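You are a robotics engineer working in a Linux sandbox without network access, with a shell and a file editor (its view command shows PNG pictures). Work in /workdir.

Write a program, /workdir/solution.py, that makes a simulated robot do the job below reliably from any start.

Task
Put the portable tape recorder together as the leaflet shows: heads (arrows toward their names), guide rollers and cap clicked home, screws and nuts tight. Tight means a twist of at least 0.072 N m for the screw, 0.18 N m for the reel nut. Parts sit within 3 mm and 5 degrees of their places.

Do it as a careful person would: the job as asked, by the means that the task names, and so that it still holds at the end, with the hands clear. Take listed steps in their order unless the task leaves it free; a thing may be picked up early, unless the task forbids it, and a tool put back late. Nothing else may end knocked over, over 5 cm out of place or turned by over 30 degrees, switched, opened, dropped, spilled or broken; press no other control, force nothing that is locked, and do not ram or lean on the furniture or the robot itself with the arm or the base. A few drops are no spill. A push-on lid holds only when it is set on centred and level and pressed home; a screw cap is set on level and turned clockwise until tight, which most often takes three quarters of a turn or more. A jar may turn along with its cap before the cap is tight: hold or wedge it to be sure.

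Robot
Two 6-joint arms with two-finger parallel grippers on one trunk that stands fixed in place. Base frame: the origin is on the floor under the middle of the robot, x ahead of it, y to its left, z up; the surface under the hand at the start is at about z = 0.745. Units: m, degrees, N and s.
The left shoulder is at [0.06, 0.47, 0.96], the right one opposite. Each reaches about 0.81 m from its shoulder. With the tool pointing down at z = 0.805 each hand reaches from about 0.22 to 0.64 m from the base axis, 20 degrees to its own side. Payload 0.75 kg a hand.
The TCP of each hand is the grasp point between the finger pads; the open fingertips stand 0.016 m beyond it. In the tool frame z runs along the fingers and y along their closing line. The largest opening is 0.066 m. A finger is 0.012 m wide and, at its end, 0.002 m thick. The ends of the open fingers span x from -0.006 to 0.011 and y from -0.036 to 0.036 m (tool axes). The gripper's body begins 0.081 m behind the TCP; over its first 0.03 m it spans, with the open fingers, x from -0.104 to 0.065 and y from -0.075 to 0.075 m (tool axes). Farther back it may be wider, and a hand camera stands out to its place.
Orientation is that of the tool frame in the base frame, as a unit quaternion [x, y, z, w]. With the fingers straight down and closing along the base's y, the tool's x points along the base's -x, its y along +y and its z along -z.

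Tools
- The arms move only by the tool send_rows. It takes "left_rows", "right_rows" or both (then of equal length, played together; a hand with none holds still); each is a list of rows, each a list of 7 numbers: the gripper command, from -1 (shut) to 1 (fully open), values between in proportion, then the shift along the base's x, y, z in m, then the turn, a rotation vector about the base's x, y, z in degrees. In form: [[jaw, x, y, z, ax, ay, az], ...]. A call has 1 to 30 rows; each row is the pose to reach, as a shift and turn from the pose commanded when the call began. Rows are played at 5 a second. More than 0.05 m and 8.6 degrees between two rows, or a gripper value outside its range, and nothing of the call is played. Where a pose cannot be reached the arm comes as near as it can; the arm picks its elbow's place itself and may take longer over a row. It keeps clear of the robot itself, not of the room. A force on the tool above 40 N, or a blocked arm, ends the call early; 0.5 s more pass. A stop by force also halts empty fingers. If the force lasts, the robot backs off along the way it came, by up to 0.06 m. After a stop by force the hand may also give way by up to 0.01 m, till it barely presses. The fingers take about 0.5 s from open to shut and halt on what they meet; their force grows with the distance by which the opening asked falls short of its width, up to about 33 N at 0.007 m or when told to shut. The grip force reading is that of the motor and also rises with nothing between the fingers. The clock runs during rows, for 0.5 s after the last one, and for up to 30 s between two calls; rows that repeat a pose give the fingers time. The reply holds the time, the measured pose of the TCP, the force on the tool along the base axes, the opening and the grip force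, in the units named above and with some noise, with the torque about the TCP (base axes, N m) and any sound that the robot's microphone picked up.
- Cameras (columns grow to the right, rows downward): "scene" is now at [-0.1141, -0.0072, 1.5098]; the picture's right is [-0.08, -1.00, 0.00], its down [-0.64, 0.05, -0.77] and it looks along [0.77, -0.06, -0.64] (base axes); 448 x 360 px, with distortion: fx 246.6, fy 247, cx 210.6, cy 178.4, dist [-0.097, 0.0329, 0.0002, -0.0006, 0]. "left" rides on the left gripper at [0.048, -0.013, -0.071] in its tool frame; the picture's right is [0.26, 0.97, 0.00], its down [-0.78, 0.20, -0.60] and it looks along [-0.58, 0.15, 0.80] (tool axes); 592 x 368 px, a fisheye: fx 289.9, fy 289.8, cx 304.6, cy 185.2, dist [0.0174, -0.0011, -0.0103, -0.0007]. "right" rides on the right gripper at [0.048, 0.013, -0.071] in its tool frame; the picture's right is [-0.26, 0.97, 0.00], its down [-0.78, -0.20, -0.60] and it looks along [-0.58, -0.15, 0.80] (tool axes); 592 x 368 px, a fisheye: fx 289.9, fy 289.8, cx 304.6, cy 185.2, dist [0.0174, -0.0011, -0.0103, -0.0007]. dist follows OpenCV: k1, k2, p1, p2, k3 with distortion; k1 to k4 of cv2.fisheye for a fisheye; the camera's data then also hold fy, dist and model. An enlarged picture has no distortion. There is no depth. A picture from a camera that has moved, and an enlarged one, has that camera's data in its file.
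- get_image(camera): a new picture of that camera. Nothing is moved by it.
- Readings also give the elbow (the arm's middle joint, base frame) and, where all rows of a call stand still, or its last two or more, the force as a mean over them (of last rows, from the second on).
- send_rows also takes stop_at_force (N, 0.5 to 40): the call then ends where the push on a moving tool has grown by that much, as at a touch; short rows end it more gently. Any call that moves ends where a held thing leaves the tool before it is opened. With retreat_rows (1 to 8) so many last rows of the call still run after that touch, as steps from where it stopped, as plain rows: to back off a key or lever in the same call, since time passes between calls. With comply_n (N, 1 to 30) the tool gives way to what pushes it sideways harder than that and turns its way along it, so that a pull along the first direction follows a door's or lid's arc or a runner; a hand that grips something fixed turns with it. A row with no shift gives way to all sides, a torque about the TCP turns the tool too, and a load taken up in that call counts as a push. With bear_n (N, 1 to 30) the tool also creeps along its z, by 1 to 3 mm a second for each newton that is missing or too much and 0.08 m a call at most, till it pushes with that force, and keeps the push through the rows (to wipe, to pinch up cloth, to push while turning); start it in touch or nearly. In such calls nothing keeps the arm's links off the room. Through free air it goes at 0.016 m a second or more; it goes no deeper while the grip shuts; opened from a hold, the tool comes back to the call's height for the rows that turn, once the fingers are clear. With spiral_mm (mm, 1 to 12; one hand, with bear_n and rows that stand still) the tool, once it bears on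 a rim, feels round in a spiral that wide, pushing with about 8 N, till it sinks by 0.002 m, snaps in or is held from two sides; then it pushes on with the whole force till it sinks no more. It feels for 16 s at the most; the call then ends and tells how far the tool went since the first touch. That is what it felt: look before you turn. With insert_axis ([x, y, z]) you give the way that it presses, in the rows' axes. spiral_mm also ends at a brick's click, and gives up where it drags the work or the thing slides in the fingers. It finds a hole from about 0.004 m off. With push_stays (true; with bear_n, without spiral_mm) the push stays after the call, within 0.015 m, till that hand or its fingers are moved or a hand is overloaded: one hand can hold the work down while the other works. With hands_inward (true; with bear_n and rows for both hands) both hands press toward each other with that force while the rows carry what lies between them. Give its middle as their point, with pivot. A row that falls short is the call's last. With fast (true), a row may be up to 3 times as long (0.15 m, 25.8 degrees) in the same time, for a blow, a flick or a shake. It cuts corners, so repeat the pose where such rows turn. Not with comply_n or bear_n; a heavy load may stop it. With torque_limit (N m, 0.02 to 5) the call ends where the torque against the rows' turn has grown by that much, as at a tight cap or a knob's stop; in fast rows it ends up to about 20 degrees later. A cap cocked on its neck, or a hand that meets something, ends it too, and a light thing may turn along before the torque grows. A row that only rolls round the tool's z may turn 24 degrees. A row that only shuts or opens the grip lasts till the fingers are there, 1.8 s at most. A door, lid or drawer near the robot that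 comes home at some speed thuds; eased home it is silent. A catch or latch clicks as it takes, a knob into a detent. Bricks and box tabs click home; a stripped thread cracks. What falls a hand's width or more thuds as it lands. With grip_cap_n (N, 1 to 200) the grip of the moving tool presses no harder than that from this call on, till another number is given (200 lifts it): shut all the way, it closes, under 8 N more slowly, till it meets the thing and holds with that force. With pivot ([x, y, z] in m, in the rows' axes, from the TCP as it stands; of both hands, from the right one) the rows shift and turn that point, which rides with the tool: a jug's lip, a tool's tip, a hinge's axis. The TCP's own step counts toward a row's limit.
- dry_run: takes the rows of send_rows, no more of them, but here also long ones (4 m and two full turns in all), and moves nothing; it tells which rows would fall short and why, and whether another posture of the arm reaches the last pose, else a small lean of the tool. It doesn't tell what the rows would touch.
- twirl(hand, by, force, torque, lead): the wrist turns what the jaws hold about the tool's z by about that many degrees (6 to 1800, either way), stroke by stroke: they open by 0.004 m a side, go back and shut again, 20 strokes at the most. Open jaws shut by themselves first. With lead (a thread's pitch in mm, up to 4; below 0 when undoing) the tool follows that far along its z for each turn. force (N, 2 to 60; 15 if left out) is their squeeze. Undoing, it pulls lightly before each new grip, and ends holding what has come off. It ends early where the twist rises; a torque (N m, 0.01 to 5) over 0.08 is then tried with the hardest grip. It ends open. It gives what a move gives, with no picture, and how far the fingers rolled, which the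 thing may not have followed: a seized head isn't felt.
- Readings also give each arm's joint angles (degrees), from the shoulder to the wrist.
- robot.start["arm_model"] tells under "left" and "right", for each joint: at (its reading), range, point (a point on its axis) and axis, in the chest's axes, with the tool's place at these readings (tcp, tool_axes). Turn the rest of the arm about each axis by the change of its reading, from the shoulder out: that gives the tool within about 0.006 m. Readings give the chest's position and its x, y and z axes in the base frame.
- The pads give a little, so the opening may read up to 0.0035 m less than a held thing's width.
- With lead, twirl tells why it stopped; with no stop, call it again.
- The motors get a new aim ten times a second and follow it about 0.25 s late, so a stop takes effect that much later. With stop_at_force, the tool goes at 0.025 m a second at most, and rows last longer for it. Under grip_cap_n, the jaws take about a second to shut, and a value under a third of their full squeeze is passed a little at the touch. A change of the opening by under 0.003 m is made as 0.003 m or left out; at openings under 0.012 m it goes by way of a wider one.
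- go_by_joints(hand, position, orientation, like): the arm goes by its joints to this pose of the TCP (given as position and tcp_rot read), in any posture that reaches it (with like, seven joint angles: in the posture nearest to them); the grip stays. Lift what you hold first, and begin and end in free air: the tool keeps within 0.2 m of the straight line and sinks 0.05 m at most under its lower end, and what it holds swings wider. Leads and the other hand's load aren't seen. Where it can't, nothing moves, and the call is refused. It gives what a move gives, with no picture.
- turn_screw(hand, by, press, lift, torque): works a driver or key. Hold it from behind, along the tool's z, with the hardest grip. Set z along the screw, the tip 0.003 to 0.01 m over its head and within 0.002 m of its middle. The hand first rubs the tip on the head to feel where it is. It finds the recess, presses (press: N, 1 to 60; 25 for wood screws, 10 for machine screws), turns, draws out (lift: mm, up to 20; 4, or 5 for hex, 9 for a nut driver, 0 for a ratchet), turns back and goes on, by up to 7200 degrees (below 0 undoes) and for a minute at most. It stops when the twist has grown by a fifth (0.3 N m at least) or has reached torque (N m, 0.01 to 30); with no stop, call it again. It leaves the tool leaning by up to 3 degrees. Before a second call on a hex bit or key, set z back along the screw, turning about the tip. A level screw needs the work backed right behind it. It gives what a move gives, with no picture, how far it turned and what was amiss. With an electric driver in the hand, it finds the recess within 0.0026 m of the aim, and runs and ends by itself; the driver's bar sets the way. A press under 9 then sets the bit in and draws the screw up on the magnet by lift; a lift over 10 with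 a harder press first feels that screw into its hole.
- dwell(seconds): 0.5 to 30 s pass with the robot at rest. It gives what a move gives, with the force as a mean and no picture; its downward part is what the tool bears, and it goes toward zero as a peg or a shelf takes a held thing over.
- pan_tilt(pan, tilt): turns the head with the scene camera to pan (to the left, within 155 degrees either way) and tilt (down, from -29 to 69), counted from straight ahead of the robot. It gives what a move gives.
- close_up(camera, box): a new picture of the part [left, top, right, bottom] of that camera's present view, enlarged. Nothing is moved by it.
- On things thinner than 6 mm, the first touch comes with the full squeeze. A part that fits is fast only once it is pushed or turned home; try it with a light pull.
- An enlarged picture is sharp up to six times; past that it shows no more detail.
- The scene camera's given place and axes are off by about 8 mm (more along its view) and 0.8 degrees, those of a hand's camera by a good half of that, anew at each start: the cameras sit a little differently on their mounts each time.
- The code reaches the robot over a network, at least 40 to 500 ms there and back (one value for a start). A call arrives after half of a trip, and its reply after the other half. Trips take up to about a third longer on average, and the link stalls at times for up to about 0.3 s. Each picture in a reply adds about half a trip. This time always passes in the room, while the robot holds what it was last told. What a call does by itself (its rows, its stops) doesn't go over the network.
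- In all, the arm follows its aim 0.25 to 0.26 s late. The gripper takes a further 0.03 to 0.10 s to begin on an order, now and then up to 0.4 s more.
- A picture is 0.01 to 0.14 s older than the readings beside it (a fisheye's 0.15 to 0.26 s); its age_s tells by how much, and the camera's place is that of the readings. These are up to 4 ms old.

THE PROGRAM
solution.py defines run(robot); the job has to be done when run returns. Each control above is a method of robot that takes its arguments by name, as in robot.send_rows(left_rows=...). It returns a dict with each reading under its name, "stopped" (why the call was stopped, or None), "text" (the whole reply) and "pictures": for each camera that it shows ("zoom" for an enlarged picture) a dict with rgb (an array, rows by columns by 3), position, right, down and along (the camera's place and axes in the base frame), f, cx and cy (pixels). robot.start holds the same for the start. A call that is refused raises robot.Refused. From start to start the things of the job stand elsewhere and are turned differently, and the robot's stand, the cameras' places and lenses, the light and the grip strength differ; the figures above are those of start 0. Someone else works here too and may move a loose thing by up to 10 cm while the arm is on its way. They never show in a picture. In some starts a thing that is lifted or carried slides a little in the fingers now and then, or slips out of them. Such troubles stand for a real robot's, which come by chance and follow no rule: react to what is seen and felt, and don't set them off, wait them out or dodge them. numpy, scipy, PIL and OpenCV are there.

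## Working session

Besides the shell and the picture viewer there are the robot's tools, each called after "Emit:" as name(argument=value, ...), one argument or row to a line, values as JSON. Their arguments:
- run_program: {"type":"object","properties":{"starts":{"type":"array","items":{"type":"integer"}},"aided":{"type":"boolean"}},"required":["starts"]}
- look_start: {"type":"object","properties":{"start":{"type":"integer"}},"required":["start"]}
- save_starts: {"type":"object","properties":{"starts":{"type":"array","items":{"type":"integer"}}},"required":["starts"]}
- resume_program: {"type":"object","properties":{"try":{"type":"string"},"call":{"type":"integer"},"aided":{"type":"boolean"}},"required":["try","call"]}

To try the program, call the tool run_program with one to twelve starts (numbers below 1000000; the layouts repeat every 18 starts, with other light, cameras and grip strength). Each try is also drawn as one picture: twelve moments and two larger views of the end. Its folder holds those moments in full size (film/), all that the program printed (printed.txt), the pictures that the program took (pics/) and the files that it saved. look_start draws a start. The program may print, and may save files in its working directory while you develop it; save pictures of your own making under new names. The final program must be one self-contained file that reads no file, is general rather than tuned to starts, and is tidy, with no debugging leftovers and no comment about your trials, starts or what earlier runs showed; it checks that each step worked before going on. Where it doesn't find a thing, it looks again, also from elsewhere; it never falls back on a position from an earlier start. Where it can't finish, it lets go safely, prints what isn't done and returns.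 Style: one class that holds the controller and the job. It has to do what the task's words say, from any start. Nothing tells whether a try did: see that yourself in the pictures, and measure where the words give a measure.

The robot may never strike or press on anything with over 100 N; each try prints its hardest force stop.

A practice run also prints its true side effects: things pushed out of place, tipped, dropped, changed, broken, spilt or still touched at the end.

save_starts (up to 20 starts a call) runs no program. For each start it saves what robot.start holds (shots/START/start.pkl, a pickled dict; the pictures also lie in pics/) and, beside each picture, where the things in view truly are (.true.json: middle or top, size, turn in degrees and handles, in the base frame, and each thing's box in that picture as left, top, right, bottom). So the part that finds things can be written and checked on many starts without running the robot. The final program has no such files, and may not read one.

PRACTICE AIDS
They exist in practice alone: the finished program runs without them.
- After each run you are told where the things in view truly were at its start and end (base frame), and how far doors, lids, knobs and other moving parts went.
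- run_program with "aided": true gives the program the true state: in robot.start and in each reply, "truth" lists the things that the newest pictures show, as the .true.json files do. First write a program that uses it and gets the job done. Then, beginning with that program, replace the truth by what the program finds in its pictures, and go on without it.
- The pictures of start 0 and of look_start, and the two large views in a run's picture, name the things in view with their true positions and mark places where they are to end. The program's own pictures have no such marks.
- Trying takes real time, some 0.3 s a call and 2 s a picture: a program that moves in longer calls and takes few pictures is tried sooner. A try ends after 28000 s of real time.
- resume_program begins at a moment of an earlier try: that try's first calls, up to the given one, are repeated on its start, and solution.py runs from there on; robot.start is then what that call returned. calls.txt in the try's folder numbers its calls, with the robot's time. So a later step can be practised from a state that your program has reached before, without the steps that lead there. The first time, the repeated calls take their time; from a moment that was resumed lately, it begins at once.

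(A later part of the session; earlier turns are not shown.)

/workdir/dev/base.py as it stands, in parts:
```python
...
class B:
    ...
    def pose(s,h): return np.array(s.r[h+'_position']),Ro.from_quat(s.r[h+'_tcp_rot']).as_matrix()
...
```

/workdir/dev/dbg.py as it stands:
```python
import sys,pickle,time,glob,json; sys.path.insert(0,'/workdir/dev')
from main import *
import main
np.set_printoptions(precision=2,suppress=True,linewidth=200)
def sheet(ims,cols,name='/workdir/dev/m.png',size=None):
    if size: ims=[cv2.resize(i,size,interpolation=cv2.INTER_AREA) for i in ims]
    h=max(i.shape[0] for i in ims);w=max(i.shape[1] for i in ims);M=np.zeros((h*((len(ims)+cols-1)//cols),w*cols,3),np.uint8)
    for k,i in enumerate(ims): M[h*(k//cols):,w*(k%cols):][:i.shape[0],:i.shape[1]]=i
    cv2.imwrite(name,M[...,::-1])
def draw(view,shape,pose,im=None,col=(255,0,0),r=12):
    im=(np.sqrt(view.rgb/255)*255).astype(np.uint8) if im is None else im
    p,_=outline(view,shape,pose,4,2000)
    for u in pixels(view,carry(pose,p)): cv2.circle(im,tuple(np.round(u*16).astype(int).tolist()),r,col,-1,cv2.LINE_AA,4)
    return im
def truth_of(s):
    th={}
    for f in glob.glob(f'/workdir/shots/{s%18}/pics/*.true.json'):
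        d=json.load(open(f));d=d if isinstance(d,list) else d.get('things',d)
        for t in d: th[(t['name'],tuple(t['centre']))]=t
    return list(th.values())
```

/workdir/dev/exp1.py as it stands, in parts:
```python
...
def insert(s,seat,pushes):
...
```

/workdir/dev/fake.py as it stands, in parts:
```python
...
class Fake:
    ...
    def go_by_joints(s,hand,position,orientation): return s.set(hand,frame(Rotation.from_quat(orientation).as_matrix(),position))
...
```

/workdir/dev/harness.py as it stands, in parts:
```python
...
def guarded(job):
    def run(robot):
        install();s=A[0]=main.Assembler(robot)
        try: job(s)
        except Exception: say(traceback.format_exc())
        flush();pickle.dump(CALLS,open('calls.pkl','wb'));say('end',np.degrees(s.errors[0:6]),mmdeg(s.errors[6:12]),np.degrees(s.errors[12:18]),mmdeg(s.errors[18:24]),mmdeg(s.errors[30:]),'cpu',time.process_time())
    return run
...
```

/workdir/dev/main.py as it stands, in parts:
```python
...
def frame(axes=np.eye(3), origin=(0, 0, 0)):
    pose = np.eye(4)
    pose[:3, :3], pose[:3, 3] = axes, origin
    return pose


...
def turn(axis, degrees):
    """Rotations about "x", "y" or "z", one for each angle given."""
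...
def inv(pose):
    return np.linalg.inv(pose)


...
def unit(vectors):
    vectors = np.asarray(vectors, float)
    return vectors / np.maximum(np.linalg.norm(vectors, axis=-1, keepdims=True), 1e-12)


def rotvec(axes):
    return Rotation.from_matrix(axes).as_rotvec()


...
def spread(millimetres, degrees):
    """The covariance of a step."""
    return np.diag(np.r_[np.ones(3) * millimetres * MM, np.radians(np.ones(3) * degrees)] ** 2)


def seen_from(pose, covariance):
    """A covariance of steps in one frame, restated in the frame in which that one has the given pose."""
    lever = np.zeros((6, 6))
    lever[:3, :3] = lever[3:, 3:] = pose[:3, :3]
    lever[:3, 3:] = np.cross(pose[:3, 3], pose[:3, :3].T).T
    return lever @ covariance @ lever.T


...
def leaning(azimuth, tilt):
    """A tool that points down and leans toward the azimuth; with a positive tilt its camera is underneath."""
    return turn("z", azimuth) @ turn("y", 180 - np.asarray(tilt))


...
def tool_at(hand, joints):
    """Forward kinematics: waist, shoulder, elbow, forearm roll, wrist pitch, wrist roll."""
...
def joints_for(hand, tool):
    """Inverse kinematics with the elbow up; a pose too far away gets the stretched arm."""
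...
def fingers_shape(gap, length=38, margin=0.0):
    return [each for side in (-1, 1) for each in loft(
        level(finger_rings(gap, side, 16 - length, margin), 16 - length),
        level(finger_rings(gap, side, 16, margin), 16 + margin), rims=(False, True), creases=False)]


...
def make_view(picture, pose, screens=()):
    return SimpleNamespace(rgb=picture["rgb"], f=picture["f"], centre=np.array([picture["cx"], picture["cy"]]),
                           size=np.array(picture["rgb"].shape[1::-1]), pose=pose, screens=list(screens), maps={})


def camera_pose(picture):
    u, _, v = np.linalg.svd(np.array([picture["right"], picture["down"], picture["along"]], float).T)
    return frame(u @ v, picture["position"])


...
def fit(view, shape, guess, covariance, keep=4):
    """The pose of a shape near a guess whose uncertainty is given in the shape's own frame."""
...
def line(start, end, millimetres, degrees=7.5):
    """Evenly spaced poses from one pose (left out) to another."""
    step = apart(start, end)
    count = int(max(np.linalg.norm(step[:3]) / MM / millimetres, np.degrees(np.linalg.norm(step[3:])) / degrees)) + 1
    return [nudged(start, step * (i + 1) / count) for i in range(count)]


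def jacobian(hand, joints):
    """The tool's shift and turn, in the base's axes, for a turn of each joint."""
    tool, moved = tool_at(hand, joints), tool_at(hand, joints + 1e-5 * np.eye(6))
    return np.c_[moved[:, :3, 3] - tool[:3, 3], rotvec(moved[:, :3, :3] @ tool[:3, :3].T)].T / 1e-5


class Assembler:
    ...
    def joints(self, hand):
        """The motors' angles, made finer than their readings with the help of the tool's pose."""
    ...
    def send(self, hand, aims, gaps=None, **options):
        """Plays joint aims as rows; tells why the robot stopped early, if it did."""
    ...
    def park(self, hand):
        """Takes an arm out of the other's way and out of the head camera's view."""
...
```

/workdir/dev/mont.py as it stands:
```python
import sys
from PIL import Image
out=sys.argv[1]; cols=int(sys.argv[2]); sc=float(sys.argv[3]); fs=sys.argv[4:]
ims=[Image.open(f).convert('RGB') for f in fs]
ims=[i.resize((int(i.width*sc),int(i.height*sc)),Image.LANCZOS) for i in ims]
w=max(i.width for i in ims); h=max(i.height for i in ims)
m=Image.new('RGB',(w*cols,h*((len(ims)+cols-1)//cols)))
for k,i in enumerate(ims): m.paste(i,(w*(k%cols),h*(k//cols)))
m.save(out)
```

Emit:
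run_program(
  starts=[5],
  aided=true,
)

```text
start 5: the program ran to its end; ended at 202 s after 133 calls; force stops 0; side effects: none; picture: runs/012_start5/film.png
truly, at the start (base frame, m): portable tape recorder middle [0.515, 0.05, 0.798], turned -90.0 degrees; head cover middle [0.36, -0.007, 0.762], turned -89.0 degrees; reel table middle [0.393, 0.313, 0.752], turned 175.0 degrees; empty reel middle [0.682, 0.363, 0.75], turned -66.0 degrees; reel table middle [0.356, -0.251, 0.752], turned 171.0 degrees; empty reel middle [0.549, -0.207, 0.75], turned 145.0 degrees; capstan sleeve middle [0.342, -0.138, 0.755], turned 36.0 degrees; pinch roller middle [0.43, -0.186, 0.753], turned 171.0 degrees; erase head middle [0.328, 0.106, 0.754], turned -154.0 degrees; record head middle [0.515, 0.281, 0.754], turned 165.0 degrees; playback head middle [0.427, 0.46, 0.754], turned -93.0 degrees; screw middle [0.351, -0.105, 0.748], turned -116.0 degrees; screw middle [0.298, 0.059, 0.748], turned -85.0 degrees; guide roller middle [0.493, 0.45, 0.754], turned 150.0 degrees; guide roller middle [0.263, -0.291, 0.754], turned -76.0 degrees; roller cap middle [0.245, -0.04, 0.751], turned 43.0 degrees
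truly, at the end (base frame, m): portable tape recorder middle [0.515, 0.05, 0.798], turned -90.0 degrees; head cover middle [0.36, -0.007, 0.762], turned -89.0 degrees; reel table middle [0.393, 0.313, 0.752], turned 175.0 degrees; empty reel middle [0.682, 0.363, 0.75], turned -66.0 degrees; reel table middle [0.356, -0.251, 0.752], turned 171.0 degrees; empty reel middle [0.549, -0.207, 0.75], turned 145.0 degrees; capstan sleeve middle [0.342, -0.138, 0.755], turned 36.0 degrees; pinch roller middle [0.43, -0.186, 0.753], turned 171.0 degrees; erase head middle [0.328, 0.106, 0.754], turned -154.0 degrees; record head middle [0.515, 0.281, 0.754], turned 165.0 degrees; playback head middle [0.427, 0.46, 0.754], turned -93.0 degrees; screw middle [0.351, -0.105, 0.748], turned -116.0 degrees; screw middle [0.298, 0.059, 0.748], turned -85.0 degrees; guide roller middle [0.493, 0.45, 0.754], turned 150.0 degrees; guide roller middle [0.263, -0.291, 0.754], turned -76.0 degrees; roller cap middle [0.245, -0.04, 0.751], turned 43.0 degrees
```

```bash
cd /workdir; cat > /tmp/a.py <<'E'
import sys;sys.path.insert(0,'/workdir/dev')
from dbg import *
O=pickle.load(open(sys.argv[1],'rb'))
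for tag in dict.fromkeys(o[0] for o in O):
    e=np.array([o[1]-o[2] for o in O if o[0]==tag]);print(tag,'mean',e.mean(0),'sd',e.std(0))
    if tag in('hold','hold10','dwell'): print(e)
S=[o for o in O if o[0]=='stair'];ims=[]
for j in range(6):
    im=np.full((330,400,3),255,np.uint8);cv2.line(im,(50,330-15),(350,15),(200,200,200))
    p=np.int32([(200+75*o[1][j],165-75*(o[2][j]-np.mean([x[2][j] for x in S]))) for o in S]);cv2.polylines(im,[p],False,(255,0,0))
    for u in p: cv2.circle(im,tuple(u.tolist()),2,(0,0,255),-1)
    ims.append(im)
sheet(ims,3)
E
python3 /tmp/a.py runs/012_start5/out.pkl
```

```text
Traceback (most recent call last):
  File "/tmp/a.py", line 3, in <module>
    O=pickle.load(open(sys.argv[1],'rb'))
                  ~~~~^^^^^^^^^^^^^^^^^^
FileNotFoundError: [Errno 2] No such file or directory: 'runs/012_start5/out.pkl'
```

```bash
cd /workdir; tail -8 runs/012_start5/log.txt | cut -c1-250; cat > /tmp/a2.py <<'E'
import sys;sys.path.insert(0,'/workdir/dev')
from dbg import *
C=pickle.load(open('runs/012_start5/calls.pkl','rb'));D=np.degrees;q=C[0]['aim0']
tags=['rep1']*8+['rep-1']*8+['slow']*8+['hold']*8+['hold10']*4+['stair']*81+['d']*20
pickle.dump([(t,D(c['aims'][-1]-q),D(c['q']-q)) for t,c in zip(tags,C)],open('/tmp/o.pkl','wb'))
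E
python3 /tmp/a2.py; python3 /tmp/a.py /tmp/o.pkl
```

```text
           ~~~~~~~~~~~~^^
Refused: row 2 steps farther than a row can; nothing moved

   201 end [0. 0. 0. 0. 0. 0.] [0. 0. 0. 0. 0. 0.] [0. 0. 0. 0. 0. 0.] [0. 0. 0. 0. 0. 0.] [0. 0. 0. 0. 0. 0.] cpu 1.76
rep1 mean [ 0.01 -0.5  -0.05  0.37 -0.14 -0.05] sd [0.12 0.2  0.27 0.07 0.2  0.13]
rep-1 mean [-0.11 -2.12 -0.85 -0.21 -0.48 -0.21] sd [0.11 0.16 0.49 0.16 0.41 0.18]
slow mean [ 0.29 -0.56 -0.12  0.02 -0.07  0.23] sd [0.08 0.11 0.19 0.14 0.15 0.17]
hold mean [ 0.21 -0.69 -0.18 -0.02 -0.07  0.16] sd [0.01 0.04 0.05 0.01 0.01 0.02]
[[ 0.22 -0.65 -0.09  0.01 -0.06  0.2 ]
 [ 0.22 -0.65 -0.13  0.   -0.07  0.19]
 [ 0.23 -0.64 -0.19 -0.03 -0.08  0.16]
 [ 0.21 -0.65 -0.21 -0.03 -0.08  0.16]
 [ 0.22 -0.69 -0.2  -0.03 -0.06  0.16]
 [ 0.21 -0.73 -0.19 -0.02 -0.09  0.15]
 [ 0.2  -0.74 -0.2  -0.02 -0.09  0.15]
 [ 0.18 -0.73 -0.26 -0.03 -0.05  0.15]]
hold10 mean [ 0.13 -0.79 -0.28  0.   -0.1   0.06] sd [0.03 0.03 0.02 0.   0.03 0.01]
[[ 0.16 -0.76 -0.28  0.   -0.07  0.08]
 [ 0.14 -0.76 -0.3  -0.   -0.08  0.07]
 [ 0.11 -0.8  -0.26  0.01 -0.14  0.06]
 [ 0.1  -0.82 -0.26  0.   -0.13  0.05]]
stair mean [ 0.01 -1.32 -0.44 -0.02 -0.28  0.08] sd [0.25 0.7  0.18 0.19 0.26 0.19]
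d mean [-0.   -1.2  -0.46  0.02 -0.17  0.  ] sd [0.12 0.19 0.23 0.16 0.17 0.16]
```

View /workdir/dev/m.png

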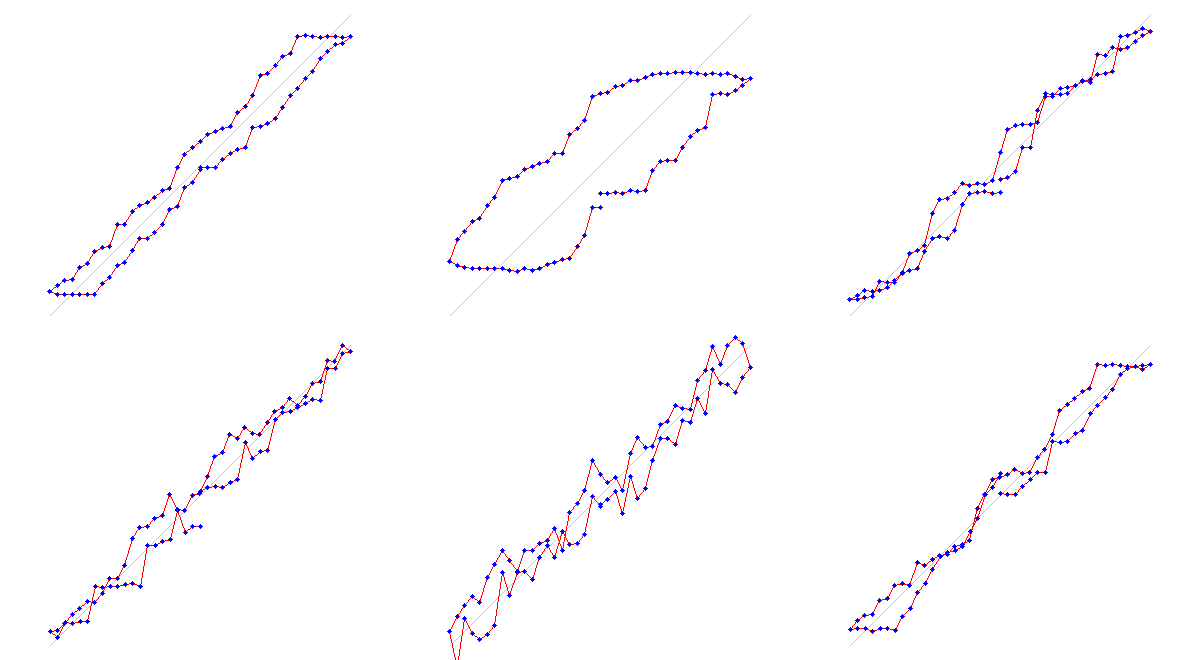

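```bash
cd /workdir; cat > /tmp/a3.py <<'E'
import sys;sys.path.insert(0,'/workdir/dev')
from dbg import *
C=pickle.load(open('runs/012_start5/calls.pkl','rb'));D=np.degrees;h='left'
for c in C[:6]+C[8:14]+C[16:20]:
    a=tool_at(h,c['aims'][-1]);b=tool_at(h,c['q']);print(D(c['aims'][-1]-c['q']),(a[:3,3]-b[:3,3])*1e3,D(rotvec(a[:3,:3]@b[:3,:3].T)))
S=C[36:117];A=np.array([c['aims'][-1] for c in S]);Q=np.array([c['q'] for c in S]);P=tool_at(h,A)
def hp(x): return x[1:-1]-.5*(x[2:]+x[:-2])
e=hp(D(Q-A))[25:55];print('cov\n',np.corrcoef(e.T),e.std(0))
def test(name,P2):
    m=hp(D(joints_for(h,P2)-A))[25:55];print(name,np.array([np.corrcoef(m[:,j],e[:,j])[0,1] for j in range(6)]),m.std(0))
for r in (3,4):
    P2=P.copy();P2[:,:3,3]=P[:,:3,3].round(r);test('pos%d'%r,P2)
for r in (2,3):
    P2=P.copy();P2[:,:3,:3]=Rotation.from_quat(Rotation.from_matrix(P[:,:3,:3]).as_quat().round(r)).as_matrix();test('quat%d'%r,P2)
print(D(Q-A)[22:40,4]);print(D(Q-A)[18:0:-1,4])
E
python3 /tmp/a3.py
```

```text
[ 0.06 -0.51  0.12  0.37 -0.17  0.05] [1.31 1.   4.72] [-0.09 -0.67 -0.08]
[-0.   -0.47 -0.07  0.38 -0.32 -0.04] [ 1.86 -0.32  5.71] [-0.31 -0.88 -0.06]
[-0.23 -0.55 -0.07  0.5   0.16 -0.29] [-0.57 -0.84  5.86] [-0.04 -0.59 -0.08]
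[ 0.24 -0.96  0.43  0.32 -0.35  0.16] [2.05 2.64 7.56] [-0.31 -0.9   0.02]
[ 0.02 -0.23 -0.47  0.42  0.07 -0.09] [ 2.42 -0.31  5.34] [-0.15 -0.72  0.01]
[ 0.02 -0.44 -0.33  0.28  0.1  -0.05] [ 1.69 -0.25  6.53] [-0.26 -0.67 -0.  ]
[-0.02 -2.26 -0.09 -0.33 -1.16 -0.13] [ 3.53 -4.77 25.26] [-2.62 -2.37  0.16]
[ 0.06 -2.03 -0.95 -0.5  -0.6   0.05] [ 5.29 -5.75 27.62] [-2.73 -2.36  0.13]
[-0.25 -1.85 -1.79 -0.23  0.33 -0.36] [ 4.29 -8.12 29.89] [-2.48 -2.23  0.15]
[-0.25 -2.37 -0.3   0.01 -0.64 -0.53] [ 2.15 -5.41 27.01] [-2.36 -2.34  0.22]
[-0.11 -2.07 -0.81 -0.21 -0.75 -0.14] [ 4.57 -6.41 27.31] [-2.61 -2.54  0.05]
[-0.2  -2.21 -0.69  0.01 -0.45 -0.35] [ 3.31 -5.72 27.6 ] [-2.33 -2.41  0.1 ]
[ 0.31 -0.72 -0.03  0.02 -0.02  0.17] [2.59 1.95 7.59] [-0.44 -0.63  0.14]
[ 0.38 -0.6  -0.01 -0.23 -0.04  0.54] [2.54 2.06 6.27] [-0.43 -0.48 -0.06]
[ 0.3  -0.65  0.11 -0.08 -0.44  0.27] [2.88 1.27 6.62] [-0.63 -0.75  0.07]
[ 0.18 -0.49 -0.07  0.06 -0.02  0.05] [1.82 1.07 5.49] [-0.32 -0.48  0.12]
cov
 [[ 1.   -0.34  0.09 -0.6  -0.11  0.91]
 [-0.34  1.   -0.39  0.56  0.74 -0.1 ]
 [ 0.09 -0.39  1.    0.19 -0.4  -0.05]
 [-0.6   0.56  0.19  1.    0.38 -0.53]
 [-0.11  0.74 -0.4   0.38  1.    0.11]
 [ 0.91 -0.1  -0.05 -0.53  0.11  1.  ]] [0.07 0.05 0.08 0.09 0.16 0.08]
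pos3 [0.23 0.46 0.22 0.31 0.19 0.09] [0.05 0.09 0.16 0.03 0.09 0.06]
pos4 [ 0.3  -0.25 -0.24  0.25 -0.01  0.23] [0.01 0.01 0.01 0.   0.01 0.01]
quat2 [ 0.08 -0.24  0.05 -0.29 -0.06  0.15] [0.13 0.23 0.51 0.49 0.67 0.45]
quat3 [0.18 0.2  0.32 0.11 0.33 0.24] [0.01 0.01 0.03 0.04 0.04 0.06]
[0.58 0.57 0.43 0.77 0.54 0.51 0.22 0.33 0.47 0.37 0.43 0.23 0.32 0.54 0.44 0.05 0.32 0.35]
[-0.15  0.05  0.16  0.45 -0.03  0.27  0.05  0.17 -0.05  0.13  0.23  0.05 -0.24 -0.27  0.13 -0.26  0.12  0.13]
```

```bash
cd /workdir; cat > dev/exp2.py <<'E'
from harness import *
D=np.degrees;R=np.radians
def job(s):
    h='left';s.park('right')
    P=frame(origin=(.42,.10,.99))@leaning(-40,25)
    s.reply=s.robot.go_by_joints(hand=h,position=P[:3,3].tolist(),orientation=Rotation.from_matrix(P[:3,:3]).as_quat().tolist())
    a=s.arms[h];a.aim=joints_for(h,P);out=[]
    d=unit([.75,.25,-.6])
    def go(tag,step,n=1,rot=0):
        nonlocal P
        ps=[frame(origin=d*step*MM*(i+1))@P@turn('z',rot*(i+1)) for i in range(n)];P=ps[-1]
        s.send(h,list(joints_for(h,np.array(ps))));out.append((tag,(P[:3,3]-tool_at(h,s.joints(h))[:3,3])*1e3,np.array(s.reply[h+'_ft_force'])))
    go('x',4,5)
    for st,n,m in ((.1,1,20),(.3,1,20),(.6,1,20),(1.2,1,15),(.1,10,15),(.3,10,10),(3,1,10)):
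        for i in range(m): go(f'{st}x{n}',st,n)
    for i in range(10): go('rot',0,1,2)
    pickle.dump(out,open('out.pkl','wb'))
run=guarded(job)
E
```

```text
(no output)
```

Emit:
run_program(
  starts=[5],
  aided=true,
)

```text
start 5: the program ran to its end; ended at 170 s after 123 calls; force stops 0; side effects: none; picture: runs/013_start5/film.png
truly, at the start (base frame, m): portable tape recorder middle [0.515, 0.05, 0.798], turned -90.0 degrees; head cover middle [0.36, -0.007, 0.762], turned -89.0 degrees; reel table middle [0.393, 0.313, 0.752], turned 175.0 degrees; empty reel middle [0.682, 0.363, 0.75], turned -66.0 degrees; reel table middle [0.356, -0.251, 0.752], turned 171.0 degrees; empty reel middle [0.549, -0.207, 0.75], turned 145.0 degrees; capstan sleeve middle [0.342, -0.138, 0.755], turned 36.0 degrees; pinch roller middle [0.43, -0.186, 0.753], turned 171.0 degrees; erase head middle [0.328, 0.106, 0.754], turned -154.0 degrees; record head middle [0.515, 0.281, 0.754], turned 165.0 degrees; playback head middle [0.427, 0.46, 0.754], turned -93.0 degrees; screw middle [0.351, -0.105, 0.748], turned -116.0 degrees; screw middle [0.298, 0.059, 0.748], turned -85.0 degrees; guide roller middle [0.493, 0.45, 0.754], turned 150.0 degrees; guide roller middle [0.263, -0.291, 0.754], turned -76.0 degrees; roller cap middle [0.245, -0.04, 0.751], turned 43.0 degrees
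truly, at the end (base frame, m): portable tape recorder middle [0.515, 0.05, 0.798], turned -90.0 degrees; head cover middle [0.36, -0.007, 0.762], turned -89.0 degrees; reel table middle [0.393, 0.313, 0.752], turned 175.0 degrees; empty reel middle [0.682, 0.363, 0.75], turned -66.0 degrees; reel table middle [0.356, -0.251, 0.752], turned 171.0 degrees; empty reel middle [0.549, -0.207, 0.75], turned 145.0 degrees; capstan sleeve middle [0.342, -0.138, 0.755], turned 36.0 degrees; pinch roller middle [0.43, -0.186, 0.753], turned 171.0 degrees; erase head middle [0.328, 0.106, 0.754], turned -154.0 degrees; record head middle [0.515, 0.281, 0.754], turned 165.0 degrees; playback head middle [0.427, 0.46, 0.754], turned -93.0 degrees; screw middle [0.351, -0.105, 0.748], turned -116.0 degrees; screw middle [0.298, 0.059, 0.748], turned -85.0 degrees; guide roller middle [0.493, 0.45, 0.754], turned 150.0 degrees; guide roller middle [0.263, -0.291, 0.754], turned -76.0 degrees; roller cap middle [0.245, -0.04, 0.751], turned 43.0 degrees
```

```bash
cd /workdir; cat > /tmp/a.py <<'E'
import sys;sys.path.insert(0,'/workdir/dev')
from dbg import *
O=pickle.load(open(sys.argv[1],'rb'))
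for tag in list(dict.fromkeys(o[0] for o in O))[1:]:
    e=np.array([o[1] for o in O if o[0]==tag]);print(tag,'mean',e.mean(0),'sd',e.std(0),'sd of steps',np.diff(e,axis=0).std(0));print('   ',e[:,0].round(1),'\n   ',e[:,1].round(1))
E
python3 /tmp/a.py runs/013_start5/out.pkl
```

```text
0.1x1 mean [ 4.07 -1.19 10.58] sd [0.53 0.29 0.44] sd of steps [0.13 0.1  0.37]
    [5.4 5.  5.  4.7 4.3 4.1 4.1 4.1 4.  3.9 3.9 3.8 3.8 3.8 3.7 3.7 3.7 3.5 3.5 3.4] 
    [-1.5 -1.5 -1.5 -1.3 -1.5 -1.5 -1.5 -1.4 -1.4 -1.3 -1.2 -1.  -1.  -1.  -0.9 -1.  -1.  -0.9 -0.8 -0.6]
0.3x1 mean [ 3.88 -0.01 10.11] sd [0.44 0.33 0.32] sd of steps [0.26 0.15 0.3 ]
    [3.5 3.7 3.9 4.  3.3 3.2 3.3 3.2 3.4 3.7 3.9 4.1 4.3 4.5 3.9 4.1 4.4 4.3 4.3 4.6] 
    [-0.6 -0.4 -0.3 -0.3 -0.4 -0.5 -0.4  0.  -0.  -0.1  0.2  0.2  0.3  0.3  0.1  0.2  0.1  0.3  0.5  0.5]
0.6x1 mean [ 4.   -1.25 10.3 ] sd [0.38 0.95 0.87] sd of steps [0.36 0.4  0.54]
    [4.5 4.1 4.1 4.3 4.2 4.5 4.5 3.9 4.2 4.1 4.2 3.3 3.7 3.3 3.4 3.4 3.9 4.2 4.  4.2] 
    [ 1.  -0.  -0.1 -0.4 -0.5 -0.4 -0.9 -0.9 -0.9 -1.5 -1.5 -2.6 -2.4 -2.7 -2.3 -1.8 -1.6 -1.6 -2.  -1.9]
1.2x1 mean [ 4.26 -2.49 12.35] sd [0.45 0.31 0.66] sd of steps [0.27 0.42 0.8 ]
    [3.9 4.1 3.7 3.6 3.5 4.1 4.1 4.3 4.4 4.7 4.9 4.8 4.8 4.7 4.3] 
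    [-2.5 -2.  -2.3 -3.  -2.8 -2.5 -2.1 -2.6 -2.4 -2.3 -2.  -2.8 -2.3 -2.8 -2.8]
0.1x10 mean [ 3.69 -2.38 11.73] sd [0.31 0.33 0.36] sd of steps [0.38 0.38 0.45]
    [4.3 3.8 3.7 3.9 3.8 3.3 3.7 4.3 3.7 3.4 3.7 3.1 3.5 3.6 3.6] 
    [-2.2 -2.2 -2.5 -2.2 -2.  -2.4 -2.  -1.9 -2.5 -2.9 -2.4 -3.1 -2.8 -2.5 -2.2]
0.3x10 mean [ 4.14 -3.16 12.28] sd [0.38 0.39 0.6 ] sd of steps [0.63 0.49 0.86]
    [3.9 4.6 4.4 3.2 4.2 4.5 4.  4.5 4.  4. ] 
    [-2.9 -3.1 -3.  -2.5 -2.8 -3.8 -3.5 -3.3 -3.7 -3. ]
3x1 mean [ 4.8  -3.7  12.55] sd [0.33 0.47 0.35] sd of steps [0.53 0.51 0.41]
    [5.4 4.5 4.8 4.5 4.6 5.3 4.5 5.  4.8 4.6] 
    [-3.  -3.6 -3.4 -3.9 -3.8 -4.7 -4.1 -3.8 -3.6 -3.1]
rot mean [ 2.21 -3.64 12.7 ] sd [0.73 0.28 0.25] sd of steps [0.73 0.37 0.45]
    [3.1 3.3 2.7 2.4 2.7 1.5 1.4 2.4 1.1 1.6] 
    [-3.  -3.9 -4.1 -3.7 -3.6 -3.7 -3.5 -3.8 -3.6 -3.6]
```

```bash
cd /workdir; grep "look" runs/011_start5/log.txt | awk '{printf "%s:%s ",$1,$5}'; echo; grep "look" runs/011_start23/log.txt | awk '{printf "%s:%s ",$1,$5}'; python3 - <<'E'
import pickle
C=pickle.load(open('/workdir/runs/011_start23/calls.pkl','rb'))
E
ls runs/011_start5 | grep -v "^v0"; cat runs/011_start5/printed.txt | head -5
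```

```text
32:v001 40:v002 47:v003 63:v004 70:v005 77:v006 88:v007 97:v008 102:v009 110:v010 131:v011 138:v012 163:v013 168:v014 174:v015 183:v016 188:v017 204:v018 221:v019 226:v020 246:v021 253:v022 277:v023 282:v024 289:v025 294:v026 302:v027 325:v028 332:v029 352:v030 357:v031 
32:v001 40:v002 47:v003 62:v004 68:v005 75:v006 81:v007 87:v008 102:v009 108:v010 128:v011 133:v012 138:v013 142:v014 162:v015 168:v016 184:v017 191:v018 216:v019 222:v020 234:v021 240:v022 256:v023 262:v024 285:v025 290:v026 296:v027 299:v028 318:v029 324:v030 341:v031 346:v032 351:v033 356:v034 372:v035 378:v036 394:v037 399:v038 407:v039 411:v040 427:v041 433:v042 446:v043 451:v044 calls.pkl
calls.txt
film
film.png
log.txt
pics
printed.txt
solution.py
```

```bash
cd /workdir; a=runs/011_start5; b=runs/011_start23; python3 dev/mont.py dev/m.png 3 0.8 $a/v012* $a/v024*.jpg $a/v025*.jpg $b/v004*.jpg $b/v026*.jpg $b/v044*.jpg 2>&1 | tail -1; python3 dev/mont.py dev/m.png 3 0.85 $a/v012*.jpg $a/v024*.jpg $a/v025*.jpg $b/v004*.jpg $b/v026*.jpg $b/v044*.jpg
```

```text
PIL.UnidentifiedImageError: cannot identify image file 'runs/011_start5/v012.pkl'
```

View /workdir/dev/m.png

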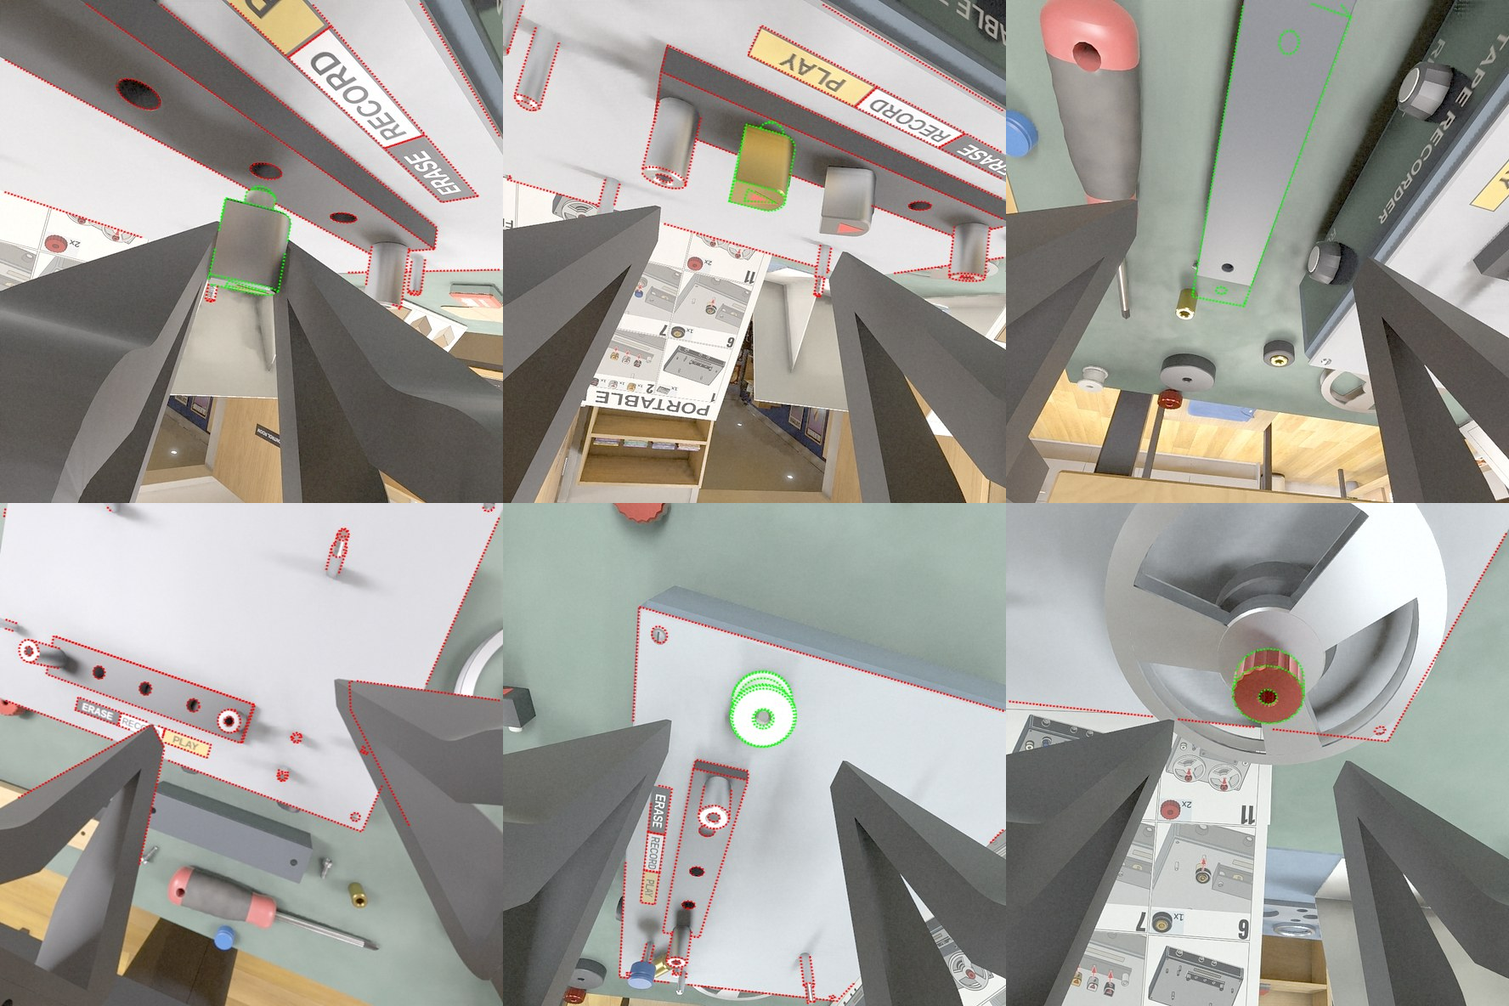

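```bash
cd /workdir; cat > /tmp/a.py <<'E'
import sys;sys.path.insert(0,'/workdir/dev')
from dbg import *
for f in ('runs/011_start5/calls.pkl','runs/011_start23/calls.pkl'):
  for c in pickle.load(open(f,'rb')):
    if c['F'][2]>15 and c['hand']=='left':
        J=jacobian(c['hand'],c['q']);e=np.degrees(c['aims'][-1]-c['q']);print(c['F'],'tau',(J[:3].T@c['F']+J[3:].T@c['M']).round(1),'e',e.round(1))
for s in (1,2,3,6):
    print([(t['size'],t['centre'][2]) for t in truth_of(s) if 'nut' in t['name']])
E
python3 /tmp/a.py; cat > /tmp/b.py <<'E'
import sys;sys.path.insert(0,'/workdir/dev')
from dbg import *
for f in ('011_start23/v004','011_start23/v005','011_start23/v006','011_start23/v001','011_start5/v001','011_start5/v004'):
    d=pickle.load(open(f'runs/{f}.pkl','rb'));s=pickle.load(open('shots/5/start.pkl','rb'));h='left' if f[-1]=='1' else 'right'
    M=inv(frame(Rotation.from_quat(s[h+'_tcp_rot']).as_matrix(),s[h+'_position']))@camera_pose(s['pictures'][h])
    out=[]
    for lim in (.6,.35):
      v=make_view(dict(d,rgb=np.minimum(d['rgb'],np.uint8(np.percentile(d['rgb'],60)*lim))),M)
      cov=seen_from(M,spread((3.5,3.5,6),.6))
      for keep in (0,8):
        r=fit(v,fingers_shape(d['gap']),np.eye(4),cov,keep);out.append((round(float(r.score),2),(r.pose[:3,3]*1e3).round(1).tolist()))
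    print(f,out)
E
python3 /tmp/b.py
```

```text
[1.1, 2.2, 16.2] tau [ 1.3 -8.8 -4.2  2.5  1.   0.1] e [-0.4  1.   0.6 -2.2 -0.6 -0.4]
[0.1, 2.9, 20.6] tau [  1.1 -11.   -5.1   3.    1.4   0.1] e [-0.7  1.6  1.  -2.7 -0.6 -0.5]
[2.1, 0.4, 27.9] tau [  1.1 -15.2  -7.8   4.3   1.4   0.2] e [-0.7  2.5  1.4 -3.9 -1.  -0.5]
[0.6, 3.8, 33.6] tau [  1.7 -17.9  -8.3   5.    2.3   0.3] e [-0.8  3.1  1.8 -4.7 -1.2 -0.5]
[1.3, 0.8, 17.4] tau [  0.9 -10.1  -5.5   2.5   0.6  -0. ] e [-0.3  1.2  0.6 -2.2 -0.2  0.1]
[0.8, 3.5, 21.3] tau [  1.7 -12.   -6.1   2.9   1.2   0.1] e [-0.5  1.8  1.1 -2.9 -0.3  0.1]
[2.1, -0.1, 23.9] tau [  0.8 -14.   -7.9   3.5   0.5   0.1] e [-0.7  2.4  1.5 -3.3 -0.1 -0.3]
[1.0, 1.2, 32.5] tau [  0.8 -18.6 -10.1   4.5   1.    0.2] e [-0.7  3.4  2.3 -4.  -0.5 -0.7]
[5.3, -4.0, 22.1] tau [ -0.  -12.   -8.2   0.2  -1.3  -0. ] e [-0.2  1.8  0.9 -0.2  0.6 -0.1]
[4.3, -2.7, 26.0] tau [  0.2 -13.7  -8.7   0.3  -1.   -0. ] e [-0.2  2.4  1.3 -0.2  0.5 -0.1]
[]
[([0.027, 0.027, 0.015], 0.752)]
[]
[]
011_start23/v004 [(0.75, [0.5, 0.1, -1.1]), (0.91, [-1.5, -2.9, 5.3]), (0.35, [0.3, -0.5, -4.6]), (0.43, [-0.9, -0.3, -11.8])]
011_start23/v005 [(0.87, [0.6, 0.0, -1.4]), (0.96, [-1.4, -3.0, 5.0]), (0.75, [0.6, -0.0, -1.7]), (0.75, [0.6, -0.0, -1.7])]
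011_start23/v006 [(0.76, [0.5, 0.0, -1.2]), (0.95, [-1.5, -2.9, 5.2]), (0.36, [1.1, -0.5, 0.2]), (0.44, [-0.9, -0.3, -11.6])]
011_start23/v001 [(0.92, [-2.6, -0.3, -2.2]), (0.93, [-2.6, -0.3, -2.2]), (0.63, [-2.6, -0.2, -2.1]), (0.63, [-2.6, -0.2, -2.1])]
011_start5/v001 [(0.93, [1.5, -3.0, -6.7]), (0.93, [1.5, -3.0, -6.7]), (0.32, [0.5, -1.9, -4.2]), (0.61, [1.6, -3.0, -6.6])]
011_start5/v004 [(0.93, [1.2, 4.6, -5.8]), (0.93, [1.2, 4.6, -5.8]), (0.27, [-0.5, 3.0, -2.3]), (0.58, [1.4, 4.6, -6.0])]
```

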